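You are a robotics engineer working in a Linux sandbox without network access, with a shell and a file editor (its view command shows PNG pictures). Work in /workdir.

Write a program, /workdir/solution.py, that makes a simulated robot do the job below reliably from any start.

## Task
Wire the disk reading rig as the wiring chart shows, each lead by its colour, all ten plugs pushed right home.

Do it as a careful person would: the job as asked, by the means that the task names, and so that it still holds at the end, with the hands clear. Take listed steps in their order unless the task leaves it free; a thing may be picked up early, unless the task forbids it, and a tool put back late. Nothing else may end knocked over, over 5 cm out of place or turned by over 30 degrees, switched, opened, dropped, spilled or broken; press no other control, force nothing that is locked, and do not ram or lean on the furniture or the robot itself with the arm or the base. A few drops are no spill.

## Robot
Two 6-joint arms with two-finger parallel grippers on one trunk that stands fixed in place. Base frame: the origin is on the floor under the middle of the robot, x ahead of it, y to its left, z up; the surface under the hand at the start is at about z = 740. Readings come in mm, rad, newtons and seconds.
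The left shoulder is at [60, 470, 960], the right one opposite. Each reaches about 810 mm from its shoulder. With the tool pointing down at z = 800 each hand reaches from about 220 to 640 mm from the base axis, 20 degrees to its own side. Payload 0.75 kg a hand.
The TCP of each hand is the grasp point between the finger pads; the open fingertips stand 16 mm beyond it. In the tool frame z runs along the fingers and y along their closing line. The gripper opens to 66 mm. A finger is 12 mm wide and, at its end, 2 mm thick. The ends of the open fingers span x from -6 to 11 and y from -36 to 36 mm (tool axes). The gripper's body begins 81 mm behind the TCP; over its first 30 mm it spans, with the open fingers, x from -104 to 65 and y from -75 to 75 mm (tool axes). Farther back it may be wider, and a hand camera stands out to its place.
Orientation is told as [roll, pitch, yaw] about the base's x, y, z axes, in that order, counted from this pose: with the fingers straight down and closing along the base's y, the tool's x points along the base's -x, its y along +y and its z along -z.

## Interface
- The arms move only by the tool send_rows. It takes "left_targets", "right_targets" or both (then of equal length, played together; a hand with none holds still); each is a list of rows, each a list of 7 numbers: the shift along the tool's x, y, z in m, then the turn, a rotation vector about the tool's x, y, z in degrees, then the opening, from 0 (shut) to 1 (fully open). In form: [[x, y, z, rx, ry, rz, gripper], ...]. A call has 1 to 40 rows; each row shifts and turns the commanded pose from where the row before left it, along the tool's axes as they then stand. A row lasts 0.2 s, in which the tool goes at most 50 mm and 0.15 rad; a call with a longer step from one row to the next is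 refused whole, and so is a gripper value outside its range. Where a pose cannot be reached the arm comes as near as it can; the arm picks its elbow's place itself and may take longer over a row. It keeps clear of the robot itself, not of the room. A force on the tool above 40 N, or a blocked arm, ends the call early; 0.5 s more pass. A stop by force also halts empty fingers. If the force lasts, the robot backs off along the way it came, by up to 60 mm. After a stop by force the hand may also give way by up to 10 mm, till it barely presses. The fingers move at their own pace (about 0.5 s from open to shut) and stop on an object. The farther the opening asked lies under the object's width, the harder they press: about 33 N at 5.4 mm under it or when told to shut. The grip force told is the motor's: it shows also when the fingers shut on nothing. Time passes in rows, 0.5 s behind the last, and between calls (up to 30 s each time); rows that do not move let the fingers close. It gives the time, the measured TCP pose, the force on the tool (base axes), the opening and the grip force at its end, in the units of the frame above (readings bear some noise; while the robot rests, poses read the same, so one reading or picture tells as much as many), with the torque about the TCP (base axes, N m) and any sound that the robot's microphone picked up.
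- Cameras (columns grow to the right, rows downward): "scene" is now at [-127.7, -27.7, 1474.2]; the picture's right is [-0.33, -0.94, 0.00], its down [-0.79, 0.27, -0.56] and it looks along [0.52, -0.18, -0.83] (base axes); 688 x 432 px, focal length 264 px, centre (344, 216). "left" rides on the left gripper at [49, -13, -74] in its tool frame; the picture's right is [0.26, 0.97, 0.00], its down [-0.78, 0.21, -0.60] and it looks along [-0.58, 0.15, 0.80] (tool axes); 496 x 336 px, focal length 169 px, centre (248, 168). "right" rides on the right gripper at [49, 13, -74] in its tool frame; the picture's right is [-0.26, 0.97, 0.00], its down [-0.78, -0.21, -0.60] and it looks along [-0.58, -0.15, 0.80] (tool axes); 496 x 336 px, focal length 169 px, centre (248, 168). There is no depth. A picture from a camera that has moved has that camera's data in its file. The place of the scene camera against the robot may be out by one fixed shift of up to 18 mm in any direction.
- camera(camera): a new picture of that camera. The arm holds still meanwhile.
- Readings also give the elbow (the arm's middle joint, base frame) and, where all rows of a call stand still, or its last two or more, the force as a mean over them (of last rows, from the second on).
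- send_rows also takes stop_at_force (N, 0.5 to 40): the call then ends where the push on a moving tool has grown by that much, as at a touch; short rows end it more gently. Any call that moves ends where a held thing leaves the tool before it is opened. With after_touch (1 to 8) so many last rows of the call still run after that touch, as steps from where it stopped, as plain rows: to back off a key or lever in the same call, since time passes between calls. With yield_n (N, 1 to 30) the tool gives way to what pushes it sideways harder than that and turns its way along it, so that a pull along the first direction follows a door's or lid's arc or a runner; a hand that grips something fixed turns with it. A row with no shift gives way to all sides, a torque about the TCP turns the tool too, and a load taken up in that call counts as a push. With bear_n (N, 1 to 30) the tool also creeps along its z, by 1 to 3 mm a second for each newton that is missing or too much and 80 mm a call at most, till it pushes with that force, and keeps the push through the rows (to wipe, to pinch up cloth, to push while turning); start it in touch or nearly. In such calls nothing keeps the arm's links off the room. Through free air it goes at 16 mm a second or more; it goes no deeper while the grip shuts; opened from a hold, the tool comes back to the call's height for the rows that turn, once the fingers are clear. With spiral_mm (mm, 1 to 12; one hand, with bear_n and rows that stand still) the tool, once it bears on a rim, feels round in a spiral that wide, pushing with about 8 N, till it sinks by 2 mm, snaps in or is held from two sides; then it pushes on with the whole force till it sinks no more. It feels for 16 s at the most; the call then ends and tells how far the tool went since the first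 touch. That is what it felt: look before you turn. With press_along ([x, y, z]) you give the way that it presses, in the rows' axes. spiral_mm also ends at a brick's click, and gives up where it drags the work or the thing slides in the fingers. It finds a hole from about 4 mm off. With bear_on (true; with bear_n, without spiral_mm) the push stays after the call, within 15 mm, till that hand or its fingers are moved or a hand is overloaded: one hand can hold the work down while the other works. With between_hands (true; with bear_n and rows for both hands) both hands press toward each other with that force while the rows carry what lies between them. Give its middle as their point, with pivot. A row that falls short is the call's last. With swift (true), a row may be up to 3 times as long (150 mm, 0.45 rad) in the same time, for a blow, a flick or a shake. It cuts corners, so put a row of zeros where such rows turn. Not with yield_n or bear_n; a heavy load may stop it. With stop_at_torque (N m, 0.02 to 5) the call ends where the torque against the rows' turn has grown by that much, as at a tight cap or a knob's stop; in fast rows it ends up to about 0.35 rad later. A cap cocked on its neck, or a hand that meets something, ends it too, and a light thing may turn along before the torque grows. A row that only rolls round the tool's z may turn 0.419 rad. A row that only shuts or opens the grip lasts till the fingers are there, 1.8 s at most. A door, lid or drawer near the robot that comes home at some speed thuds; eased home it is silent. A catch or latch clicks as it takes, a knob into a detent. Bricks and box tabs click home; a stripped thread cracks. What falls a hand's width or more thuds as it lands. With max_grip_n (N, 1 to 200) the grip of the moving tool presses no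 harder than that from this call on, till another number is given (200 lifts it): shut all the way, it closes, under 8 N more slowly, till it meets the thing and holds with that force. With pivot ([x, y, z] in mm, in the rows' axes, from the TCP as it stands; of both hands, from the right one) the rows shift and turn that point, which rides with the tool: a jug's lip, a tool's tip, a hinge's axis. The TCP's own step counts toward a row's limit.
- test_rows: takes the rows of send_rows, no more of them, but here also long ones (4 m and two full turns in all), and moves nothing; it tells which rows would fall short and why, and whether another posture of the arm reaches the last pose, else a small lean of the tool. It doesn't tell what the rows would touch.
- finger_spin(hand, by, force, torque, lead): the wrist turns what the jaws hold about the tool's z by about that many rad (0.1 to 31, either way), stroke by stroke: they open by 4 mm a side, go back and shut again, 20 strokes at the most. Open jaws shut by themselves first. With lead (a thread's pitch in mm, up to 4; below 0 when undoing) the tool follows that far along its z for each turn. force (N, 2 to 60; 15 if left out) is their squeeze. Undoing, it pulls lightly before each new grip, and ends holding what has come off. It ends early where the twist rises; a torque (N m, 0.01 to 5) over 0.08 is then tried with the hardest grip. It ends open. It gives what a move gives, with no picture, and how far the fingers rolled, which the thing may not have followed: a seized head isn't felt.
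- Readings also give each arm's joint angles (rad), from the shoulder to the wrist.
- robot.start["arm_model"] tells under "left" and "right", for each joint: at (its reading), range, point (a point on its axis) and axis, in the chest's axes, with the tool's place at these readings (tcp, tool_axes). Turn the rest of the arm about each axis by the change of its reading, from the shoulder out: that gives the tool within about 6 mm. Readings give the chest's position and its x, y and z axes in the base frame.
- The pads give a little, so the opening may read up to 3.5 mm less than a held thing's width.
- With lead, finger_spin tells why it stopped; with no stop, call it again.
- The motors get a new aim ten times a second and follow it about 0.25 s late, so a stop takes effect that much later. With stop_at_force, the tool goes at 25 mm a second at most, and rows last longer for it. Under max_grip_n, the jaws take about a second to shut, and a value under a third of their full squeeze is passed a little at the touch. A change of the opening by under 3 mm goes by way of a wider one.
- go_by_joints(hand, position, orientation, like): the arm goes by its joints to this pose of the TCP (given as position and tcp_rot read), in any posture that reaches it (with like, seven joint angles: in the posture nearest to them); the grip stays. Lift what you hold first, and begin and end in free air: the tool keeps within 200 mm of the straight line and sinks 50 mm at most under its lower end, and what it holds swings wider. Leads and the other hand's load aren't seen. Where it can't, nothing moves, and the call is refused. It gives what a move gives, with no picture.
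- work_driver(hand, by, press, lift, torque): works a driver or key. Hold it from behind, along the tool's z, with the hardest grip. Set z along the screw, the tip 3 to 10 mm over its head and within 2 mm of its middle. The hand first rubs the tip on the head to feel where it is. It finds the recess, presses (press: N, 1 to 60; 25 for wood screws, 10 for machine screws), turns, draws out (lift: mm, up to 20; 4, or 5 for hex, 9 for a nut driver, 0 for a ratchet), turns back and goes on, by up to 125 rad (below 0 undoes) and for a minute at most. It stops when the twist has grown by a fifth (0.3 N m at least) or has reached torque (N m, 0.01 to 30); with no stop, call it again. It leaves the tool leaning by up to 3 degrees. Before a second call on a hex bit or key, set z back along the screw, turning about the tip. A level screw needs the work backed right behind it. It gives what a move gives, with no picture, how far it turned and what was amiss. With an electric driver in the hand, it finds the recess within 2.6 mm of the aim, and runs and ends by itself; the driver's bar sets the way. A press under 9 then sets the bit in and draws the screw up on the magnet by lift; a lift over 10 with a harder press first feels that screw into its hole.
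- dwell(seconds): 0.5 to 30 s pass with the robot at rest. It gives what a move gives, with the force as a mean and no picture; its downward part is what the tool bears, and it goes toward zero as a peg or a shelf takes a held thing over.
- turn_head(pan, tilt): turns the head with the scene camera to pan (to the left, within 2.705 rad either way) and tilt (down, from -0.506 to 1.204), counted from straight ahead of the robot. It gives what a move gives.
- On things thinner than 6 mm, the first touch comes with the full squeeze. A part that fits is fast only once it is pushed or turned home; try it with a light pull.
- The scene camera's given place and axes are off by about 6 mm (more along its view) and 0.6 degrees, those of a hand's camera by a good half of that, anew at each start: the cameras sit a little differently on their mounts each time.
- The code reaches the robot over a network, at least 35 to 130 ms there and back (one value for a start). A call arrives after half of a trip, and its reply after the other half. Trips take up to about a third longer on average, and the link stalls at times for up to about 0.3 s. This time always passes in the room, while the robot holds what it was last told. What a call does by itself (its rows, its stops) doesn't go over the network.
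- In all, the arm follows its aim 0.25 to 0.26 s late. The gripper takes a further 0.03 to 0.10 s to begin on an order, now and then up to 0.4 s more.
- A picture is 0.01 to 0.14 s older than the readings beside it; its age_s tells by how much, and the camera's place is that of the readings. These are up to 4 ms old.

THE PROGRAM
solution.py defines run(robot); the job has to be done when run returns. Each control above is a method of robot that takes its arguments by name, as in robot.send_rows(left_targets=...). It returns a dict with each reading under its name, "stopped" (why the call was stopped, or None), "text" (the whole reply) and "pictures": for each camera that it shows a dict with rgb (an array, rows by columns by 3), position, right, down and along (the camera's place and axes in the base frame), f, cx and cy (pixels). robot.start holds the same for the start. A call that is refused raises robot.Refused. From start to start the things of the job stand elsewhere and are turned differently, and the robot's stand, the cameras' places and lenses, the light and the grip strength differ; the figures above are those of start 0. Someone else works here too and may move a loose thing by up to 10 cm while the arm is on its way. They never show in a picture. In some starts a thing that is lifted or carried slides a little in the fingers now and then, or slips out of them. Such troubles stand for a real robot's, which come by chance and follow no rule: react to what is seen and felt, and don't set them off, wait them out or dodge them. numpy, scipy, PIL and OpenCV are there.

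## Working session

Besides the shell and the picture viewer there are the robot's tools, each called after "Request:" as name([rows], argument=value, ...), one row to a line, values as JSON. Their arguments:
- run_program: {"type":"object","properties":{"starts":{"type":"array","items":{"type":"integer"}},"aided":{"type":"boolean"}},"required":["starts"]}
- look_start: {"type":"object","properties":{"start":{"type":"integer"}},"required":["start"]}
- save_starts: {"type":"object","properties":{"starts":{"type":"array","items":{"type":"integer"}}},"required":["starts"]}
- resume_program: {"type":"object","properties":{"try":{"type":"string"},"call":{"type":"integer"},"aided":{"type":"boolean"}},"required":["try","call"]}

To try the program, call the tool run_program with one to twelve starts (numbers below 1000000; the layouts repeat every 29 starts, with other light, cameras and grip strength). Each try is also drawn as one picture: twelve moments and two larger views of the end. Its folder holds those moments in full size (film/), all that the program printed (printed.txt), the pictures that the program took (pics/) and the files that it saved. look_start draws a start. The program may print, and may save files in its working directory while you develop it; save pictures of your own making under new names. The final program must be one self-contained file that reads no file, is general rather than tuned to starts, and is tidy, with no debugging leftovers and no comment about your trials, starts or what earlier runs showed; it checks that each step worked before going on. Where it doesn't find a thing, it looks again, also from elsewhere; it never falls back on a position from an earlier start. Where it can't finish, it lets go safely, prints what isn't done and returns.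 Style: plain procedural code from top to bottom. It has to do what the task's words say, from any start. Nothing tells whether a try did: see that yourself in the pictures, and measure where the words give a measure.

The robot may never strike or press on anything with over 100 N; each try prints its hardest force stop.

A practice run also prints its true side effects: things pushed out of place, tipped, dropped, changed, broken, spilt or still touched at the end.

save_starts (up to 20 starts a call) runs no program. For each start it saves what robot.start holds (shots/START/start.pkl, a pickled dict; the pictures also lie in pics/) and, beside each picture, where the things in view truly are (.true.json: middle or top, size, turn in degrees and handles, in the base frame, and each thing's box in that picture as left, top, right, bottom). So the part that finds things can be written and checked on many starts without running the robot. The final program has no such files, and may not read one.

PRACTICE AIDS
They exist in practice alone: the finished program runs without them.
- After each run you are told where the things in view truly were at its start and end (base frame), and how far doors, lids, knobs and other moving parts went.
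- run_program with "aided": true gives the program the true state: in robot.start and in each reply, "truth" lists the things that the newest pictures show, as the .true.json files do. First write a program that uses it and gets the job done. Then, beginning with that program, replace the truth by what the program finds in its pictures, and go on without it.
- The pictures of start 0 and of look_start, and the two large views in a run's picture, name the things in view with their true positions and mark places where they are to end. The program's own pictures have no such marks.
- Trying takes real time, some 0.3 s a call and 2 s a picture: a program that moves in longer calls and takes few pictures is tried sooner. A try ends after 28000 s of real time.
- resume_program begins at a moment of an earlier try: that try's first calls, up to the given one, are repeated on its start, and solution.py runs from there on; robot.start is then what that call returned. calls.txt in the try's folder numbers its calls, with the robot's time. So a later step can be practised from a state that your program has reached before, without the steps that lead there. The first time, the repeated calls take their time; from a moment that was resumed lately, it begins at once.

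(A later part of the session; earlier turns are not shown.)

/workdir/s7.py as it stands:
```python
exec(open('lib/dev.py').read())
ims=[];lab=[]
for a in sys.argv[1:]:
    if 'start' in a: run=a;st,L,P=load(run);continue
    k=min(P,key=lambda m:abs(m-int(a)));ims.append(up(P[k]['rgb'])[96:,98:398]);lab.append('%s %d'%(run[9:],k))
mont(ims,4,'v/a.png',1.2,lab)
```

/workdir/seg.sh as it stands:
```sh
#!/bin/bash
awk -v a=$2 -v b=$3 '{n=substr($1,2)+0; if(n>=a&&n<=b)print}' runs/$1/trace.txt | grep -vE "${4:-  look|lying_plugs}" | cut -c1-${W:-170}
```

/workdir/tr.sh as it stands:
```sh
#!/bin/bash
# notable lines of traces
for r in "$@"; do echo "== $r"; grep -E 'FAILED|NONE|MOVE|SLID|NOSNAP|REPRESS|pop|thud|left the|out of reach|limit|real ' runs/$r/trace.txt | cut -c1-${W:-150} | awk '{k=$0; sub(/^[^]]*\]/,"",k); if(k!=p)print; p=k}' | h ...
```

Request:
run_program(starts=[76,105,65,73,37,39,41,45,46,48,33,58])

```text
start 76: the program ran to its end; ended at 621 s after 402 calls; force stops 0; side effects: none; picture: runs/020_start76/film.png
truly, at the start (base frame, mm): yellow network lead middle [372.0, 306.0, 743.0]; yellow network plug middle [478.0, 322.0, 746.0], turned -95.0 degrees; yellow network plug middle [473.0, 270.0, 746.0], turned -95.0 degrees; blue data lead middle [373.0, 145.0, 744.0]; blue data plug middle [466.0, 201.0, 745.0], turned -74.0 degrees; blue data plug middle [473.0, 150.0, 745.0], turned -72.0 degrees; grey video lead middle [385.0, 118.0, 743.0]; grey video plug middle [489.0, 99.0, 746.0], turned -114.0 degrees; grey video plug middle [467.0, 52.0, 746.0], turned -115.0 degrees; black power lead middle [349.0, -38.0, 745.0]; black power plug middle [436.0, 2.0, 746.0], turned -89.0 degrees; black power plug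 middle [437.0, -50.0, 746.0], turned -89.0 degrees; red power lead middle [273.0, -109.0, 740.0]; red power plug middle [368.0, -64.0, 746.0], turned -79.0 degrees; red power plug middle [378.0, -115.0, 746.0], turned -79.0 degrees
truly, at the end (base frame, mm): yellow network lead middle [445.0, 269.0, 765.0]; yellow network plug middle [539.0, 368.0, 780.0], turned -90.0 degrees; yellow network plug middle [538.0, 170.0, 780.0], turned -90.0 degrees; blue data lead middle [437.0, 188.0, 761.0]; blue data plug middle [535.0, 244.0, 780.0], turned -90.0 degrees; blue data plug middle [535.0, 132.0, 780.0], turned -90.0 degrees; grey video lead middle [436.0, -10.0, 764.0]; grey video plug middle [535.0, 49.0, 780.0], turned -90.0 degrees; grey video plug middle [536.0, -68.0, 780.0], turned -90.0 degrees; black power lead middle [450.0, -100.0, 765.0]; black power plug middle [536.0, 3.0, 780.0], turned -88.0 degrees; black power plug middle [537.0, -178.0, 780.0], turned -91.0 degrees; red power lead middle [437.0, -164.0, 760.0]; red power plug middle [537.0, -118.0, 780.0], turned -90.0 degrees; red power plug middle [537.0, -212.0, 780.0], turned -90.0 degrees; pink t-shirt middle [427.0, -606.0, 768.0], its own corners (two of the hem, then the upper outer ends) [[364.0, -588.0, 742.0], [393.0, -675.0, 742.0], [423.0, -702.0, 741.0], [383.0, -524.0, 741.0]], the middle of its top edge [527.0, -627.0, 742.0], 20% lying open
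All ten plugs are home.

start 105: the program ran to its end; ended at 741 s after 496 calls; force stops 0; side effects: none; picture: runs/020_start105/film.png
truly, at the start (base frame, mm): yellow network lead middle [372.0, 306.0, 743.0]; yellow network plug middle [478.0, 322.0, 746.0], turned -95.0 degrees; yellow network plug middle [473.0, 270.0, 746.0], turned -95.0 degrees; blue data lead middle [373.0, 145.0, 744.0]; blue data plug middle [466.0, 201.0, 745.0], turned -74.0 degrees; blue data plug middle [473.0, 150.0, 745.0], turned -72.0 degrees; grey video lead middle [385.0, 118.0, 743.0]; grey video plug middle [489.0, 99.0, 746.0], turned -114.0 degrees; grey video plug middle [467.0, 52.0, 746.0], turned -115.0 degrees; black power lead middle [349.0, -38.0, 745.0]; black power plug middle [436.0, 2.0, 746.0], turned -89.0 degrees; black power plug middle [437.0, -50.0, 746.0], turned -89.0 degrees; red power lead middle [273.0, -109.0, 740.0]; red power plug middle [368.0, -64.0, 746.0], turned -79.0 degrees; red power plug middle [378.0, -115.0, 746.0], turned -79.0 degrees; wiring chart middle [825.0, 159.0, 906.0], turned -98.0 degrees
truly, at the end (base frame, mm): yellow network lead middle [445.0, 269.0, 765.0]; yellow network plug middle [538.0, 368.0, 780.0], turned -90.0 degrees; yellow network plug middle [538.0, 170.0, 780.0], turned -90.0 degrees; blue data lead middle [437.0, 188.0, 760.0]; blue data plug middle [536.0, 244.0, 780.0], turned -90.0 degrees; blue data plug middle [536.0, 132.0, 780.0], turned -90.0 degrees; grey video lead middle [437.0, -9.0, 760.0]; grey video plug middle [535.0, 49.0, 780.0], turned -90.0 degrees; grey video plug middle [535.0, -68.0, 780.0], turned -90.0 degrees; black power lead middle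 [461.0, -112.0, 761.0]; black power plug middle [537.0, 3.0, 780.0], turned -89.0 degrees; black power plug middle [537.0, -178.0, 780.0], turned -91.0 degrees; red power lead middle [438.0, -149.0, 760.0]; red power plug middle [537.0, -118.0, 780.0], turned -91.0 degrees; red power plug middle [537.0, -212.0, 780.0], turned -90.0 degrees; pink t-shirt middle [427.0, -606.0, 768.0], its own corners (two of the hem, then the upper outer ends) [[364.0, -588.0, 742.0], [393.0, -675.0, 742.0], [423.0, -702.0, 741.0], [383.0, -524.0, 741.0]], the middle of its top edge [527.0, -627.0, 742.0], 20% lying open
All ten plugs are home.

start 65: the program ran to its end; ended at 651 s after 435 calls; force stops 0; side effects: none; picture: runs/020_start65/film.png
truly, at the start (base frame, mm): yellow network lead middle [350.0, 179.0, 744.0]; yellow network plug middle [459.0, 210.0, 746.0], turned -87.0 degrees; yellow network plug middle [449.0, 153.0, 747.0], turned -88.0 degrees; blue data lead middle [363.0, 98.0, 744.0]; blue data plug middle [461.0, 111.0, 745.0], turned -99.0 degrees; blue data plug middle [466.0, 62.0, 745.0], turned -98.0 degrees; grey video lead middle [363.0, -94.0, 743.0]; grey video plug middle [435.0, -18.0, 746.0], turned -58.0 degrees; grey video plug middle [463.0, -62.0, 746.0], turned -58.0 degrees; black power lead middle [354.0, -192.0, 744.0]; black power plug middle [455.0, -157.0, 746.0], turned -84.0 degrees; black power plug middle [457.0, -208.0, 746.0], turned -86.0 degrees; red power lead middle [383.0, -264.0, 743.0]; red power plug middle [489.0, -256.0, 746.0], turned -99.0 degrees; red power plug middle [479.0, -307.0, 746.0], turned -100.0 degrees
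truly, at the end (base frame, mm): yellow network lead middle [446.0, 168.0, 762.0]; yellow network plug middle [538.0, 268.0, 780.0], turned -90.0 degrees; yellow network plug middle [538.0, 70.0, 780.0], turned -90.0 degrees; blue data lead middle [436.0, 88.0, 762.0]; blue data plug middle [536.0, 144.0, 780.0], turned -90.0 degrees; blue data plug middle [535.0, 32.0, 780.0], turned -90.0 degrees; grey video lead middle [436.0, -109.0, 764.0]; grey video plug middle [535.0, -51.0, 780.0], turned -90.0 degrees; grey video plug middle [535.0, -168.0, 780.0], turned -90.0 degrees; black power lead middle [443.0, -187.0, 765.0]; black power plug middle [537.0, -97.0, 780.0], turned -90.0 degrees; black power plug middle [537.0, -278.0, 780.0], turned -91.0 degrees; red power lead middle [437.0, -265.0, 761.0]; red power plug middle [537.0, -218.0, 780.0], turned -90.0 degrees; red power plug middle [537.0, -312.0, 780.0], turned -90.0 degrees
All ten plugs are home.

start 73: the program ran to its end; ended at 632 s after 426 calls; force stops 0; side effects: none; picture: runs/020_start73/film.png
truly, at the start (base frame, mm): yellow network lead middle [299.0, 206.0, 744.0]; yellow network plug middle [401.0, 246.0, 746.0], turned -83.0 degrees; yellow network plug middle [402.0, 196.0, 747.0], turned -80.0 degrees; blue data lead middle [326.0, 136.0, 744.0]; blue data plug middle [429.0, 157.0, 745.0], turned -93.0 degrees; blue data plug middle [427.0, 105.0, 745.0], turned -94.0 degrees; grey video lead middle [299.0, -43.0, 743.0]; grey video plug middle [384.0, 18.0, 746.0], turned -69.0 degrees; grey video plug middle [403.0, -30.0, 746.0], turned -69.0 degrees; black power lead middle [343.0, -84.0, 744.0]; black power plug middle [448.0, -72.0,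 746.0], turned -98.0 degrees; black power plug middle [441.0, -123.0, 746.0], turned -98.0 degrees; red power lead middle [329.0, -297.0, 743.0]; red power plug middle [417.0, -239.0, 746.0], turned -71.0 degrees; red power plug middle [434.0, -288.0, 746.0], turned -71.0 degrees
truly, at the end (base frame, mm): yellow network lead middle [396.0, 169.0, 762.0]; yellow network plug middle [488.0, 268.0, 780.0], turned -90.0 degrees; yellow network plug middle [488.0, 70.0, 780.0], turned -90.0 degrees; blue data lead middle [386.0, 89.0, 760.0]; blue data plug middle [485.0, 144.0, 780.0], turned -90.0 degrees; blue data plug middle [485.0, 32.0, 779.0], turned -91.0 degrees; grey video lead middle [387.0, -109.0, 760.0]; grey video plug middle [485.0, -51.0, 780.0], turned -90.0 degrees; grey video plug middle [485.0, -168.0, 780.0], turned -90.0 degrees; black power lead middle [393.0, -187.0, 765.0]; black power plug middle [487.0, -97.0, 780.0], turned -90.0 degrees; black power plug middle [487.0, -278.0, 780.0], turned -90.0 degrees; red power lead middle [387.0, -265.0, 761.0]; red power plug middle [487.0, -218.0, 780.0], turned -90.0 degrees; red power plug middle [487.0, -312.0, 780.0], turned -90.0 degrees
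All ten plugs are home.

start 37: the program ran to its end; ended at 420 s after 291 calls; force stops 0; side effects: none; picture: runs/020_start37/film.png
truly, at the start (base frame, mm): yellow network lead middle [296.0, 224.0, 743.0]; yellow network plug middle [391.0, 275.0, 746.0], turned -76.0 degrees; yellow network plug middle [403.0, 224.0, 746.0], turned -76.0 degrees; blue data lead middle [333.0, 111.0, 743.0]; blue data plug middle [437.0, 131.0, 745.0], turned -94.0 degrees; blue data plug middle [434.0, 79.0, 745.0], turned -93.0 degrees; grey video lead middle [292.0, -58.0, 743.0]; grey video plug middle [381.0, -3.0, 746.0], turned -73.0 degrees; grey video plug middle [397.0, -52.0, 746.0], turned -73.0 degrees; black power lead middle [289.0, -153.0, 743.0]; black power plug middle [378.0, -96.0, 746.0], turned -72.0 degrees; black power plug middle [394.0, -146.0, 746.0], turned -72.0 degrees; red power lead middle [265.0, -299.0, 743.0]; red power plug middle [344.0, -229.0, 746.0], turned -63.0 degrees; red power plug middle [368.0, -275.0, 746.0], turned -63.0 degrees; wiring chart middle [756.0, 53.0, 906.0], turned -86.0 degrees
truly, at the end (base frame, mm): yellow network lead middle [395.0, 168.0, 765.0]; yellow network plug middle [488.0, 268.0, 780.0], turned -90.0 degrees; yellow network plug middle [488.0, 70.0, 780.0], turned -90.0 degrees; blue data lead middle [387.0, 88.0, 760.0]; blue data plug middle [485.0, 144.0, 780.0], turned -90.0 degrees; blue data plug middle [486.0, 32.0, 780.0], turned -90.0 degrees; grey video lead middle [386.0, -110.0, 762.0]; grey video plug middle [485.0, -51.0, 780.0], turned -90.0 degrees; grey video plug middle [486.0, -168.0, 780.0], turned -90.0 degrees; black power lead middle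 [393.0, -188.0, 764.0]; black power plug middle [487.0, -97.0, 780.0], turned -90.0 degrees; black power plug middle [487.0, -278.0, 780.0], turned -90.0 degrees; red power lead middle [387.0, -265.0, 761.0]; red power plug middle [487.0, -218.0, 780.0], turned -90.0 degrees; red power plug middle [487.0, -312.0, 780.0], turned -90.0 degrees
All ten plugs are home.

start 39: the program ran to its end; ended at 465 s after 323 calls; force stops 0; side effects: none; picture: runs/020_start39/film.png
truly, at the start (base frame, mm): yellow network lead middle [319.0, 158.0, 743.0]; yellow network plug middle [386.0, 241.0, 746.0], turned -53.0 degrees; yellow network plug middle [417.0, 199.0, 746.0], turned -53.0 degrees; blue data lead middle [395.0, 48.0, 743.0]; blue data plug middle [478.0, 113.0, 745.0], turned -66.0 degrees; blue data plug middle [499.0, 65.0, 745.0], turned -66.0 degrees; grey video lead middle [371.0, -73.0, 744.0]; grey video plug middle [466.0, -27.0, 746.0], turned -78.0 degrees; grey video plug middle [476.0, -78.0, 746.0], turned -78.0 degrees; black power lead middle [334.0, -115.0, 743.0]; black power plug middle [439.0, -126.0, 746.0], turned -110.0 degrees; black power plug middle [421.0, -175.0, 746.0], turned -110.0 degrees; red power lead middle [395.0, -215.0, 743.0]; red power plug middle [502.0, -235.0, 746.0], turned -122.0 degrees; red power plug middle [475.0, -279.0, 746.0], turned -122.0 degrees
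truly, at the end (base frame, mm): yellow network lead middle [445.0, 169.0, 765.0]; yellow network plug middle [539.0, 268.0, 780.0], turned -90.0 degrees; yellow network plug middle [539.0, 70.0, 780.0], turned -90.0 degrees; blue data lead middle [437.0, 88.0, 761.0]; blue data plug middle [535.0, 144.0, 780.0], turned -90.0 degrees; blue data plug middle [535.0, 32.0, 780.0], turned -90.0 degrees; grey video lead middle [438.0, -112.0, 760.0]; grey video plug middle [535.0, -51.0, 780.0], turned -90.0 degrees; grey video plug middle [535.0, -168.0, 781.0], turned -90.0 degrees; black power lead middle [444.0, -187.0, 759.0]; black power plug middle [537.0, -97.0, 779.0], turned -90.0 degrees; black power plug middle [537.0, -278.0, 780.0], turned -90.0 degrees; red power lead middle [437.0, -276.0, 761.0]; red power plug middle [537.0, -218.0, 780.0], turned -90.0 degrees; red power plug middle [537.0, -312.0, 780.0], turned -90.0 degrees
All ten plugs are home.

start 41: the program ran to its end; ended at 610 s after 418 calls; force stops 0; side effects: none; picture: runs/020_start41/film.png
truly, at the start (base frame, mm): yellow network lead middle [322.0, 352.0, 743.0]; yellow network plug middle [425.0, 324.0, 746.0], turned -119.0 degrees; yellow network plug middle [400.0, 279.0, 746.0], turned -119.0 degrees; blue data lead middle [321.0, 95.0, 743.0]; blue data plug middle [406.0, 157.0, 745.0], turned -68.0 degrees; blue data plug middle [425.0, 109.0, 745.0], turned -70.0 degrees; grey video lead middle [321.0, 35.0, 745.0]; grey video plug middle [423.0, 54.0, 746.0], turned -96.0 degrees; grey video plug middle [421.0, 2.0, 746.0], turned -93.0 degrees; black power lead middle [346.0, -105.0, 743.0]; black power plug middle [438.0, -54.0, 746.0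], turned -76.0 degrees; black power plug middle [451.0, -105.0, 746.0], turned -75.0 degrees; red power lead middle [285.0, -154.0, 744.0]; red power plug middle [390.0, -164.0, 746.0], turned -110.0 degrees; red power plug middle [373.0, -213.0, 746.0], turned -110.0 degrees; wiring chart middle [760.0, 120.0, 906.0], turned -84.0 degrees
truly, at the end (base frame, mm): yellow network lead middle [396.0, 218.0, 765.0]; yellow network plug middle [489.0, 318.0, 780.0], turned -90.0 degrees; yellow network plug middle [488.0, 120.0, 780.0], turned -90.0 degrees; blue data lead middle [387.0, 138.0, 760.0]; blue data plug middle [486.0, 194.0, 780.0], turned -90.0 degrees; blue data plug middle [486.0, 82.0, 780.0], turned -90.0 degrees; grey video lead middle [386.0, -60.0, 762.0]; grey video plug middle [485.0, -1.0, 780.0], turned -89.0 degrees; grey video plug middle [485.0, -118.0, 780.0], turned -90.0 degrees; black power lead middle [393.0, -137.0, 763.0]; black power plug middle [487.0, -47.0, 780.0], turned -90.0 degrees; black power plug middle [487.0, -228.0, 780.0], turned -90.0 degrees; red power lead middle [387.0, -215.0, 760.0]; red power plug middle [487.0, -168.0, 780.0], turned -90.0 degrees; red power plug middle [487.0, -262.0, 780.0], turned -90.0 degrees; pink t-shirt middle [377.0, -656.0, 768.0], its own corners (two of the hem, then the upper outer ends) [[314.0, -638.0, 742.0], [343.0, -725.0, 742.0], [373.0, -752.0, 741.0], [333.0, -574.0, 741.0]], the middle of its top edge [477.0, -677.0, 742.0], 20% lying open
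All ten plugs are home.

start 45: the program ran to its end; ended at 1674 s after 1080 calls; force stops 0; side effects: none; picture: runs/020_start45/film.png
truly, at the start (base frame, mm): yellow network lead middle [286.0, 185.0, 743.0]; yellow network plug middle [388.0, 150.0, 746.0], turned -123.0 degrees; yellow network plug middle [359.0, 106.0, 746.0], turned -123.0 degrees; blue data lead middle [297.0, 30.0, 743.0]; blue data plug middle [401.0, 44.0, 745.0], turned -96.0 degrees; blue data plug middle [395.0, -7.0, 745.0], turned -96.0 degrees; grey video lead middle [254.0, -58.0, 743.0]; grey video plug middle [359.0, -59.0, 746.0], turned -105.0 degrees; grey video plug middle [346.0, -109.0, 746.0], turned -105.0 degrees; black power lead middle [252.0, -186.0, 743.0]; black power plug middle [358.0, -186.0, 746.0], turned -104.0 degrees; black power plug middle [345.0, -236.0, 746.0], turned -104.0 degrees; red power lead middle [289.0, -373.0, 743.0]; red power plug middle [374.0, -311.0, 746.0], turned -69.0 degrees; red power plug middle [393.0, -360.0, 746.0], turned -69.0 degrees
truly, at the end (base frame, mm): yellow network lead middle [345.0, 120.0, 765.0]; yellow network plug middle [439.0, 218.0, 780.0], turned -90.0 degrees; yellow network plug middle [438.0, 20.0, 781.0], turned -91.0 degrees; blue data lead middle [337.0, 38.0, 761.0]; blue data plug middle [435.0, 94.0, 780.0], turned -90.0 degrees; blue data plug middle [435.0, -18.0, 780.0], turned -90.0 degrees; grey video lead middle [337.0, -166.0, 762.0]; grey video plug middle [435.0, -101.0, 781.0], turned -90.0 degrees; grey video plug middle [435.0, -218.0, 780.0], turned -90.0 degrees; black power lead middle [343.0, -238.0, 763.0]; black power plug middle [437.0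, -147.0, 780.0], turned -89.0 degrees; black power plug middle [437.0, -328.0, 780.0], turned -90.0 degrees; red power lead middle [337.0, -315.0, 761.0]; red power plug middle [437.0, -268.0, 780.0], turned -90.0 degrees; red power plug middle [437.0, -362.0, 780.0], turned -90.0 degrees
All ten plugs are home.

start 46: the program ran to its end; ended at 561 s after 375 calls; force stops 0; side effects: none; picture: runs/020_start46/film.png
truly, at the start (base frame, mm): yellow network lead middle [324.0, 220.0, 743.0]; yellow network plug middle [431.0, 219.0, 746.0], turned -105.0 degrees; yellow network plug middle [418.0, 169.0, 746.0], turned -105.0 degrees; blue data lead middle [303.0, 38.0, 743.0]; blue data plug middle [380.0, 106.0, 745.0], turned -65.0 degrees; blue data plug middle [408.0, 60.0, 745.0], turned -64.0 degrees; grey video lead middle [302.0, 5.0, 745.0]; grey video plug middle [410.0, 8.0, 746.0], turned -102.0 degrees; grey video plug middle [394.0, -41.0, 746.0], turned -103.0 degrees; black power lead middle [352.0, -152.0, 743.0]; black power plug middle [457.0, -144.0, 746.0], turned -100.0 degrees; black power plug middle [448.0, -195.0, 746.0], turned -100.0 degrees; red power lead middle [350.0, -300.0, 743.0]; red power plug middle [455.0, -291.0, 746.0], turned -99.0 degrees; red power plug middle [447.0, -342.0, 746.0], turned -99.0 degrees
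truly, at the end (base frame, mm): yellow network lead middle [395.0, 170.0, 765.0]; yellow network plug middle [489.0, 268.0, 780.0], turned -90.0 degrees; yellow network plug middle [488.0, 70.0, 780.0], turned -90.0 degrees; blue data lead middle [387.0, 88.0, 760.0]; blue data plug middle [485.0, 144.0, 780.0], turned -90.0 degrees; blue data plug middle [485.0, 32.0, 780.0], turned -90.0 degrees; grey video lead middle [386.0, -110.0, 764.0]; grey video plug middle [485.0, -51.0, 780.0], turned -90.0 degrees; grey video plug middle [485.0, -168.0, 780.0], turned -90.0 degrees; black power lead middle [393.0, -187.0, 765.0]; black power plug middle [487.0, -97.0, 780.0], turned -90.0 degrees; black power plug middle [487.0, -278.0, 780.0], turned -91.0 degrees; red power lead middle [387.0, -265.0, 760.0]; red power plug middle [487.0, -218.0, 780.0], turned -90.0 degrees; red power plug middle [487.0, -312.0, 780.0], turned -90.0 degrees
All ten plugs are home.

start 48: the program ran to its end; ended at 449 s after 314 calls; force stops 0; side effects: none; picture: runs/020_start48/film.png
truly, at the start (base frame, mm): yellow network lead middle [297.0, 268.0, 743.0]; yellow network plug middle [404.0, 261.0, 746.0], turned -108.0 degrees; yellow network plug middle [388.0, 211.0, 746.0], turned -108.0 degrees; blue data lead middle [351.0, 96.0, 743.0]; blue data plug middle [436.0, 158.0, 745.0], turned -68.0 degrees; blue data plug middle [455.0, 110.0, 745.0], turned -68.0 degrees; grey video lead middle [345.0, -30.0, 743.0]; grey video plug middle [449.0, -12.0, 746.0], turned -95.0 degrees; grey video plug middle [445.0, -64.0, 746.0], turned -95.0 degrees; black power lead middle [271.0, -127.0, 744.0]; black power plug middle [367.0, -86.0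, 746.0], turned -81.0 degrees; black power plug middle [376.0, -137.0, 746.0], turned -81.0 degrees; red power lead middle [315.0, -179.0, 743.0]; red power plug middle [414.0, -216.0, 746.0], turned -125.0 degrees; red power plug middle [384.0, -259.0, 746.0], turned -125.0 degrees
truly, at the end (base frame, mm): yellow network lead middle [395.0, 170.0, 765.0]; yellow network plug middle [488.0, 268.0, 780.0], turned -90.0 degrees; yellow network plug middle [488.0, 70.0, 780.0], turned -90.0 degrees; blue data lead middle [387.0, 88.0, 761.0]; blue data plug middle [485.0, 144.0, 780.0], turned -90.0 degrees; blue data plug middle [485.0, 32.0, 780.0], turned -90.0 degrees; grey video lead middle [386.0, -110.0, 762.0]; grey video plug middle [485.0, -51.0, 780.0], turned -90.0 degrees; grey video plug middle [486.0, -168.0, 780.0], turned -90.0 degrees; black power lead middle [393.0, -188.0, 764.0]; black power plug middle [487.0, -97.0, 780.0], turned -90.0 degrees; black power plug middle [487.0, -278.0, 780.0], turned -90.0 degrees; red power lead middle [387.0, -265.0, 760.0]; red power plug middle [487.0, -218.0, 780.0], turned -90.0 degrees; red power plug middle [487.0, -312.0, 780.0], turned -90.0 degrees
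All ten plugs are home.

start 33: the program ran to its end; ended at 481 s after 332 calls; force stops 0; side effects: none; picture: runs/020_start33/film.png
truly, at the start (base frame, mm): yellow network lead middle [287.0, 131.0, 743.0]; yellow network plug middle [393.0, 142.0, 746.0], turned -98.0 degrees; yellow network plug middle [386.0, 90.0, 746.0], turned -98.0 degrees; blue data lead middle [352.0, -36.0, 743.0]; blue data plug middle [429.0, 34.0, 745.0], turned -60.0 degrees; blue data plug middle [454.0, -11.0, 745.0], turned -60.0 degrees; grey video lead middle [291.0, -135.0, 743.0]; grey video plug middle [385.0, -88.0, 746.0], turned -77.0 degrees; grey video plug middle [397.0, -138.0, 746.0], turned -77.0 degrees; black power lead middle [305.0, -268.0, 743.0]; black power plug middle [408.0, -245.0, 746.0], turned -92.0 degrees; black power plug middle [407.0, -297.0, 746.0], turned -92.0 degrees; red power lead middle [292.0, -391.0, 743.0]; red power plug middle [387.0, -346.0, 746.0], turned -79.0 degrees; red power plug middle [397.0, -397.0, 746.0], turned -79.0 degrees; wiring chart middle [717.0, -129.0, 906.0], turned -91.0 degrees
truly, at the end (base frame, mm): yellow network lead middle [395.0, 69.0, 764.0]; yellow network plug middle [489.0, 168.0, 780.0], turned -90.0 degrees; yellow network plug middle [488.0, -30.0, 779.0], turned -90.0 degrees; blue data lead middle [387.0, -10.0, 762.0]; blue data plug middle [485.0, 44.0, 780.0], turned -90.0 degrees; blue data plug middle [485.0, -68.0, 781.0], turned -90.0 degrees; grey video lead middle [386.0, -210.0, 763.0]; grey video plug middle [485.0, -151.0, 780.0], turned -90.0 degrees; grey video plug middle [485.0, -268.0, 780.0], turned -90.0 degrees; black power lead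 middle [393.0, -287.0, 763.0]; black power plug middle [487.0, -197.0, 780.0], turned -90.0 degrees; black power plug middle [487.0, -378.0, 780.0], turned -90.0 degrees; red power lead middle [387.0, -365.0, 760.0]; red power plug middle [487.0, -318.0, 780.0], turned -90.0 degrees; red power plug middle [487.0, -412.0, 780.0], turned -90.0 degrees; wiring chart middle [717.0, -129.0, 906.0], turned -91.0 degrees
All ten plugs are home.

start 58: the program ran to its end; ended at 489 s after 339 calls; force stops 0; side effects: none; picture: runs/020_start58/film.png
truly, at the start (base frame, mm): yellow network lead middle [325.0, 156.0, 743.0]; yellow network plug middle [409.0, 222.0, 746.0], turned -66.0 degrees; yellow network plug middle [430.0, 175.0, 746.0], turned -65.0 degrees; blue data lead middle [266.0, 102.0, 744.0]; blue data plug middle [371.0, 109.0, 745.0], turned -99.0 degrees; blue data plug middle [362.0, 58.0, 745.0], turned -101.0 degrees; grey video lead middle [353.0, -65.0, 746.0]; grey video plug middle [432.0, 7.0, 746.0], turned -62.0 degrees; grey video plug middle [457.0, -39.0, 746.0], turned -62.0 degrees; black power lead middle [299.0, -75.0, 743.0]; black power plug middle [401.0, -101.0, 746.0], turned -119.0 degrees; black power plug middle [376.0, -147.0, 746.0], turned -119.0 degrees; red power lead middle [290.0, -202.0, 743.0]; red power plug middle [388.0, -241.0, 746.0], turned -126.0 degrees; red power plug middle [357.0, -283.0, 746.0], turned -126.0 degrees
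truly, at the end (base frame, mm): yellow network lead middle [395.0, 168.0, 766.0]; yellow network plug middle [488.0, 268.0, 780.0], turned -90.0 degrees; yellow network plug middle [488.0, 70.0, 780.0], turned -90.0 degrees; blue data lead middle [387.0, 88.0, 760.0]; blue data plug middle [485.0, 144.0, 780.0], turned -90.0 degrees; blue data plug middle [485.0, 32.0, 779.0], turned -90.0 degrees; grey video lead middle [386.0, -110.0, 764.0]; grey video plug middle [486.0, -51.0, 780.0], turned -90.0 degrees; grey video plug middle [486.0, -168.0, 780.0], turned -90.0 degrees; black power lead middle [393.0, -187.0, 765.0]; black power plug middle [487.0, -97.0, 780.0], turned -90.0 degrees; black power plug middle [487.0, -278.0, 780.0], turned -90.0 degrees; red power lead middle [387.0, -265.0, 761.0]; red power plug middle [487.0, -218.0, 780.0], turned -90.0 degrees; red power plug middle [487.0, -312.0, 780.0], turned -90.0 degrees
All ten plugs are home.
```

```bash
cd /workdir; N=40 W=135 ./tr.sh $(ls runs | grep ^020) | grep -v "untwist MOVE"
```

```text
== 020_start105
[62 90s] grip red FAILED width 12.80 (1.00, 0.88) q [1.8 0.6 0.3]
[93 140s] push screen 12 V from [-2. -0. -1.3] to [ 7.7 -0.5 6.2] [-7.2 -5.1 5. ] 2.80 R NOSNAP
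[93 140s] plug_in screen 12 V FAILED
[107 157s] push screen 12 V from [ 5.2 0.9 -2. ] to [-5.1 1. -1.9] [-14.2 -9. 6.1] 11.20 R NOSNAP
[118 176s] press_home REPRESS screen 12 V False
[129 187s] settle FAILED [0.5 0.4 2.8] -> [-0.8 -0.3 -2.1]
[129 187s] grip red FAILED width 23.60 (1.00, 0.93) q [ 1.3 -0.5 0.7]
[132 190s] press_home REPRESS screen 12 V False
[143 205s] push screen 12 V from [ 8.6 0.3 -0.9] to [-0.7 0.8 1.4] [-17.4 -10. -0.8] 11.20 R NOSNAP
[147 210s] press_home REPRESS screen 12 V True
[188 270s] choose_grip NONE
[190 274s] choose_move black MOVE [ -27.9 -257.7 -84.9] R tilt 20 back 139 [-160. -242.7 -84.9]
[199 300s]   REPLY heard: pop
[215 321s] choose_move black MOVE [-122.1 -199.6 -62.4] R tilt 20 back 48 [-110. -169.6 -20. ]
[286 437s] choose_swing blue MOVE swing ([-69.9 119.2 15.9], [-62.7 67.2 16.9]) L ([-227.1 71.6 58.9], [-216.2 187.1 28.9])
[303 464s] choose_grip NONE
[305 468s] choose_move grey MOVE [-68.4 -37. -22. ] L tilt 30 back 15 [ -90. -157. -22.]
[341 531s] check_hold [-3.2 -0.2 4.9 0.3 -3.3 0.5] SLID [7.7 9. 8.1 8.6 6.7 9. ]
[496 741s] real 1230 cpu 157
== 020_start33
[45 72s] choose_move black MOVE [ -79.9 -182.4 -1.5] R tilt 10 back 15 [-110. -167.4 -1.5]
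[219 332s] push computer FAST from [ 8.5 0.7 -1.2] to [0.1 0.7 1.2] [-21.3 -15.9 -0.6] 16.20 R NOSNAP
[223 337s] press_home REPRESS computer FAST True
[332 481s] real 845 cpu 97
== 020_start37
[291 420s] real 701 cpu 72
== 020_start39
[72 111s] choose_move grey MOVE [-54.4 -60.5 10.7] R tilt 20 back 15 [-110. -60.5 0. ]
[146 225s] choose_swing blue MOVE swing ([-58.5 132.4 24.1], [-37.5 84.9 24. ]) NONE
[323 465s] real 810 cpu 94
== 020_start41
[32 51s] plug_in supply 12 V FAILED
[81 128s] plug_in screen 12 V FAILED
[179 275s] plug_in screen VIDEO FAILED
[388 574s] push computer NET from [12.4 -1. 1.2] to [-0.1 -1.4 0.4] [-17.6 13.7 8.3] 12.90 L NOSNAP
[392 578s] press_home REPRESS computer NET True
[418 610s] real 1017 cpu 104
== 020_start45
[163 249s] check_hold [-6. 0.3 3.7 -0.3 -5.9 0.6] SLID [6.1 6. 6.6 7. 3.5 8.5]
[163 249s] plug_in computer VIDEO FAILED
[189 289s] check_hold [-4.6 0.3 3.5 -0. -7.9 1. ] SLID [6.1 7. 7.2 7.8 3.5 7.8]
[189 289s] plug_in computer VIDEO FAILED
[203 313s] choose_move grey MOVE [-84.3 -0. 48.1] R tilt 10 back 52 [-90. -30. 45.]
[234 362s] check_hold [-5.4 -0.3 1. -0.2 -0. -0.3] SLID [7.1 6.7 6.6 7.9 4.1 8.5]
[234 362s] plug_in computer VIDEO FAILED
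[260 401s] check_hold [-5.1 0.3 4.3 -0.1 -7.7 0.9] SLID [6.1 6.8 6.2 8.6 3.5 8.2]
[260 401s] plug_in computer VIDEO FAILED
[274 424s] choose_move grey MOVE [-100.4 -40.4 48.5] R tilt 10 back 57 [-135. -40.4 45. ]
[307 480s] check_hold [-5.4 -0.2 0.9 0.1 0.7 -0.3] SLID [6.6 6.8 7. 7.2 4. 8.4]
[307 480s] plug_in computer VIDEO FAILED
[335 524s] check_hold [-5.2 -0.2 1.3 0.1 -0.4 -0.5] SLID [6.6 6.4 6.8 7.6 3.7 8. ]
[335 524s] plug_in computer VIDEO FAILED
[351 551s] choose_move grey MOVE [-119.9 -31.4 51.2] R tilt 10 back 52 [-160. -31.4 45. ]
[361 572s]   REPLY right hand out of reach, approached as far as the arm can: row 3 (row 3: the arm would meet the robot's body; short 
[361 572s] travel FAILED R [-197.5 -69.7 18.2 4.4 -9.4 47.8] [ 1.1 0.5 2.1 -0.1 0.4 0.3]
[362 573s]   REPLY right hand out of reach, approached as far as the arm can: row 1 (row 1: the arm would meet the robot's body; short 
[362 573s] travel FAILED R [-197.5 -69.7 18.2 4.4 -9.4 47.8] [ 1.1 0.5 2.1 -0.1 0.4 0.3]
[363 574s]   REPLY right hand out of reach, approached as far as the arm can: row 1 (row 1: the arm would meet the robot's body; short 
[363 574s] travel FAILED R [-197.5 -69.7 18.2 4.4 -9.4 47.8] [ 1.1 0.5 2.1 -0.1 0.4 0.3]
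[363 574s] reach FAILED R [-197.5 -69.7 18.2 4.4 -9.4 47.8] [1.4 2.5 9.8] [-2.1 -2.2 3.1] 1.30
[386 608s] check_hold [-7.1 0.3 3.9 -0.3 -4.8 0.6] SLID [6.9 6.9 7.4 7. 3.6 8.6]
[386 608s] plug_in computer VIDEO FAILED
[414 656s] check_hold [-5.6 -0.1 1.1 -0. 2.1 0.1] SLID [6.8 7.1 6.6 7.4 3.6 8.2]
[414 656s] plug_in computer VIDEO FAILED
[430 684s] choose_move grey MOVE [-163.3 -30. 68.4] R tilt 10 back 52 [-160. -60. 68.4]
[463 739s] check_hold [-5.3 -0.4 0.8 -0. 1. -0.4] SLID [6.8 7.2 6.6 8.2 4.1 8.5]
[463 739s] plug_in computer VIDEO FAILED
[506 806s] choose_move yellow MOVE [-81.2 167.4 -32.6] L tilt 10 back 15 [-110. 182.4 -20. ]
[666 1018s] check_hold [-5.6 -0.2 1.7 0.2 -0.7 -0.7] SLID [6.8 6.4 6.7 7.5 3.9 8.3]
[666 1018s] plug_in computer VIDEO FAILED
[682 1046s] choose_move grey MOVE [-160.5 -62.2 70.8] R tilt 0 back 52 [-160. -92.2 70.8]
[707 1102s] grip grey FAILED width 35.80 (1.00, 0.18) q [2.2 0.2 0.4]
[728 1134s] check_hold [-4.6 0.3 4.6 -0.2 -6.6 0.6] SLID [6.4 8.6 6.7 8.5 6.3 8.1]
[728 1134s] plug_in computer VIDEO FAILED
[744 1160s] choose_move grey MOVE [-141.1 -82. 61.7] R tilt 10 back 51 [-160. -112. 0.]
[754 1196s]   REPLY right hand out of reach, approached as far as the arm can: row 1 (row 1: the arm would meet the robot's body; short
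[754 1196s] travel FAILED R [-214.5 -112.1 18.4 0.6 -9.8 5.7] [ 1.1 0.4 2.2 -0.4 0.5 1.3]
[755 1197s]   REPLY right hand out of reach, approached as far as the arm can: row 1 (row 1: the arm would meet the robot's body; short
== 020_start46
[22 39s] choose_move black MOVE [ -38.5 -181.5 -9.4] R tilt 20 back 15 [ -70. -166.5 0. ]
[142 221s] choose_swing blue MOVE swing ([-106.3 125.5 25.2], [-79.4 79.4 26.5]) L ([-227.9 87.8 25.2], [-204.7 187.8 -14.8])
[175 273s] plug_in screen VIDEO FAILED
[193 303s] choose_swing blue MOVE swing ([-91.1 140.3 -18.4], [-88.7 79.4 -21.8]) NONE
[375 561s] real 898 cpu 99
== 020_start48
[20 32s] choose_swing black MOVE swing ([-119.1 -69.3 9.1], [-110.9 -121.2 8.5]) R ([-208.7 -73.4 -11. ], [-195.7 -7.9 -31. ])
[314 449s] real 783 cpu 80
== 020_start58
[70 103s] choose_swing grey MOVE swing ([-48.8 27. 25.5], [-23.7 -21. 22.8]) R ([-198.5 -47.3 68.1], [-179.3 82.3 18.4])
[193 285s] choose_move yellow MOVE [-59.4 192.5 24.4] L tilt 20 back 15 [-110. 192.5 24.4]
[339 489s] real 814 cpu 90
== 020_start65
[20 33s] choose_swing black MOVE swing ([ -82.1 -140.4 6.5], [ -79.2 -192.9 4.2]) R ([-201. -133.6 -7.8], [-169.6 -85.5 -37.8])
[40 70s] choose_move black MOVE [ -78.2 -193.3 -19.9] R tilt 20 back 15 [-110. -178.3 -19.9]
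[110 175s] choose_move grey MOVE [-21.7 -31.2 20.4] R tilt 20 back 15 [-70. -31.2 0. ]
[245 379s] choose_move yellow MOVE [-90.5 168.5 2.4] NONE
[245 379s] choose_move blue MOVE [-69.6 75.6 -7.9] L tilt 30 back 15 [-70. 15.6 0. ]
[270 416s] choose_move yellow MOVE [-90.6 167.6 9.8] L tilt 20 back 15 [-90. 77.6 0. ]
[313 480s] choose_move yellow MOVE [-90.1 78. -8.6] L tilt 20 back 15 [-90. 108. -8.6]
[435 651s] real 1070 cpu 143
== 020_start73
[69 107s] choose_move grey MOVE [-78.7 -7.2 23.9] NONE
[69 107s] choose_move black MOVE [ -46.1 -110.2 -8. ] R tilt 20 back 15 [ -70. -170.2 -8. ]
[78 125s]   REPLY stopped in row 3 (right hand): the held thing left the tool
[78 125s] travel FAILED R [ -89.7 -167.4 75.4 -1.4 -20. -7.9] [ 0.8 0.5 1.8 -0.5 0.7 1.3]
[78 125s] reach FAILED R [ -89.7 -167.4 75.4 -1.4 -20. -7.9] [21.4 53.6 6.7] [-3.4 -5.2 0.5] 0.00
[86 136s] choose_move grey MOVE [-77.9 -12.7 17.8] NONE
[86 136s] choose_move black MOVE [ -46.1 -115.1 -8.8] R tilt 20 back 15 [ -90. -175.1 -8.8]
[105 169s] choose_move grey MOVE [-78.3 -12.5 18.6] R tilt 20 back 15 [ -70. -132.5 0. ]
[237 368s] choose_move yellow MOVE [-85.7 210.8 8.4] NONE
[237 368s] choose_move blue MOVE [-58.5 118.9 -4.3] L tilt 20 back 15 [-70. 58.9 0. ]
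[255 399s] choose_move yellow MOVE [-85.9 210.7 9.9] L tilt 20 back 15 [-70. 120.7 9.9]
[310 476s] push dock DATA from [ 9.7 -0.1 -0.5] to [ 1.5 -0.7 -1.1] [-16.5 9.7 6.9] 16.00 L NOSNAP
[314 481s] press_home REPRESS dock DATA True
[351 533s] push computer FAST from [ 7.5 -0.8 -0.1] to [-1.4 -1.3 -0.3] [-18.4 13.4 8.5] 16.00 L NOSNAP
[355 537s] press_home REPRESS computer FAST True
[426 632s] real 1047 cpu 124
== 020_start76
[62 94s] grip red FAILED width 12.50 (1.00, 0.90) q [1.7 0.4 0.4]
[87 133s] check_hold [ 5.1 0.2 -4. 0.1 7.7 -0.5] SLID [3.2 4.9 5.3 2.6 4.9 2.7]
[109 172s] push screen 12 V from [ 9.6 -0. -0.4] to [-0.1 0.5 0.1] [-23. -12.6 2.1] 10.80 R NOSNAP
[113 177s] press_home REPRESS screen 12 V True
[144 226s] choose_grip NONE
[146 230s] choose_move black MOVE [ -17.4 -261.3 -61.5] R tilt 20 back 128 [-135. -171.3 -61.5]
[193 316s] choose_swing blue MOVE swing ([-69.7 119.4 16.1], [-62.7 67.1 16.7]) L ([-227.5 72.5 59. ], [-216.1 188.2 29. ])
[209 342s] choose_grip NONE
[211 347s] choose_move grey MOVE [-68.9 -37.9 -24.2] L tilt 30 back 15 [ -90. -157.9 -24.2]
[402 620s] real 1072 cpu 131
```

```bash
cd /workdir && W=170 ./seg.sh 020_start45 145 164 'lying_plugs|look' ; grep -h -B1 "plug_in.*FAILED" runs/020_start4[16]/trace.txt | grep check | cut -c1-150; grep -E "choose_grip grey|plug_in computer VIDEO" runs/020_start45/trace.txt | tail -8 | cut -c1-140;  python3 s7.py 020_start45 148 156 163 234 307 1000 020_start41 32 81 179 020_start46 175 020_start105 88 020_start76 87
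```

```text
[145 222s] in_socket screen VIDEO [ 0.2 0. 0. 0.5 0.9 -0.3] (1.00, 0.89)
[149 227s] survey grey 1 (([-69.8 6.3 44.4], pic149, cover 0, 16)) 
[149 227s] choose_grip grey R tilt 18 back 15 open 34 lift 2.0 [-69.8 6.3 44.4] computer VIDEO
[151 233s] in_socket computer VIDEO empty (1.00, 0.10)
[157 240s] settle  [1.8 0.9 3.4] -> [0.1 0.4 0.9]
[158 241s] grip grey [-0.3 0. -0.9 0. 0.1 0. ] width 19.80 (1.00, 0.67) q [ 1.6 -0.2 0.5]
[163 249s] check_hold [-6. 0.3 3.7 -0.3 -5.9 0.6] SLID [6.1 6. 6.6 7. 3.5 8.5]
[163 249s] plug_in computer VIDEO FAILED
[32 51s] check_hold [ -0.9 -0.1 2.4 -0.2 -12.6 -0.4]  [8.5 9.9 9.2 9.9 8.6 9.7]
[81 128s] check_hold [ -0.8 -0.1 1.8 -0.2 -10.8 -0.2]  [8.5 9.8 9.4 9.9 8.3 9.8]
[179 275s] check_hold [ -1.5 0.1 2.2 0.1 -18.2 -0.6]  [3.6 5.7 4.1 6.6 4.4 7.6]
[175 273s] check_hold [ 0.8 0.5 0.2 -0.2 -19.8 0. ]  [3.5 5. 4.7 6.1 4.9 5.5]
[892 1406s] choose_grip grey R tilt 15 back 15 open 34 lift 4.7 [-163.2 -35.6 52.5] computer VIDEO
[908 1435s] choose_grip grey R tilt 15 back 15 open 34 lift 4.7 [-162.9 -35.3 52.1] computer VIDEO
[922 1455s] plug_in computer VIDEO FAILED
[936 1476s] choose_grip grey R tilt 15 back 15 open 28 lift 4.7 [-164.3 -41.3 54.4] computer VIDEO
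[950 1497s] plug_in computer VIDEO FAILED
[964 1518s] choose_grip grey R tilt 15 back 15 open 34 lift 4.7 [-159.2 -43.1 51.5] computer VIDEO
[1013 1585s] choose_grip grey R tilt 15 back 15 open 34 lift 2.0 [-165.1 -44.1 57.7] computer VIDEO
[1031 1614s] plug_in computer VIDEO OK
```

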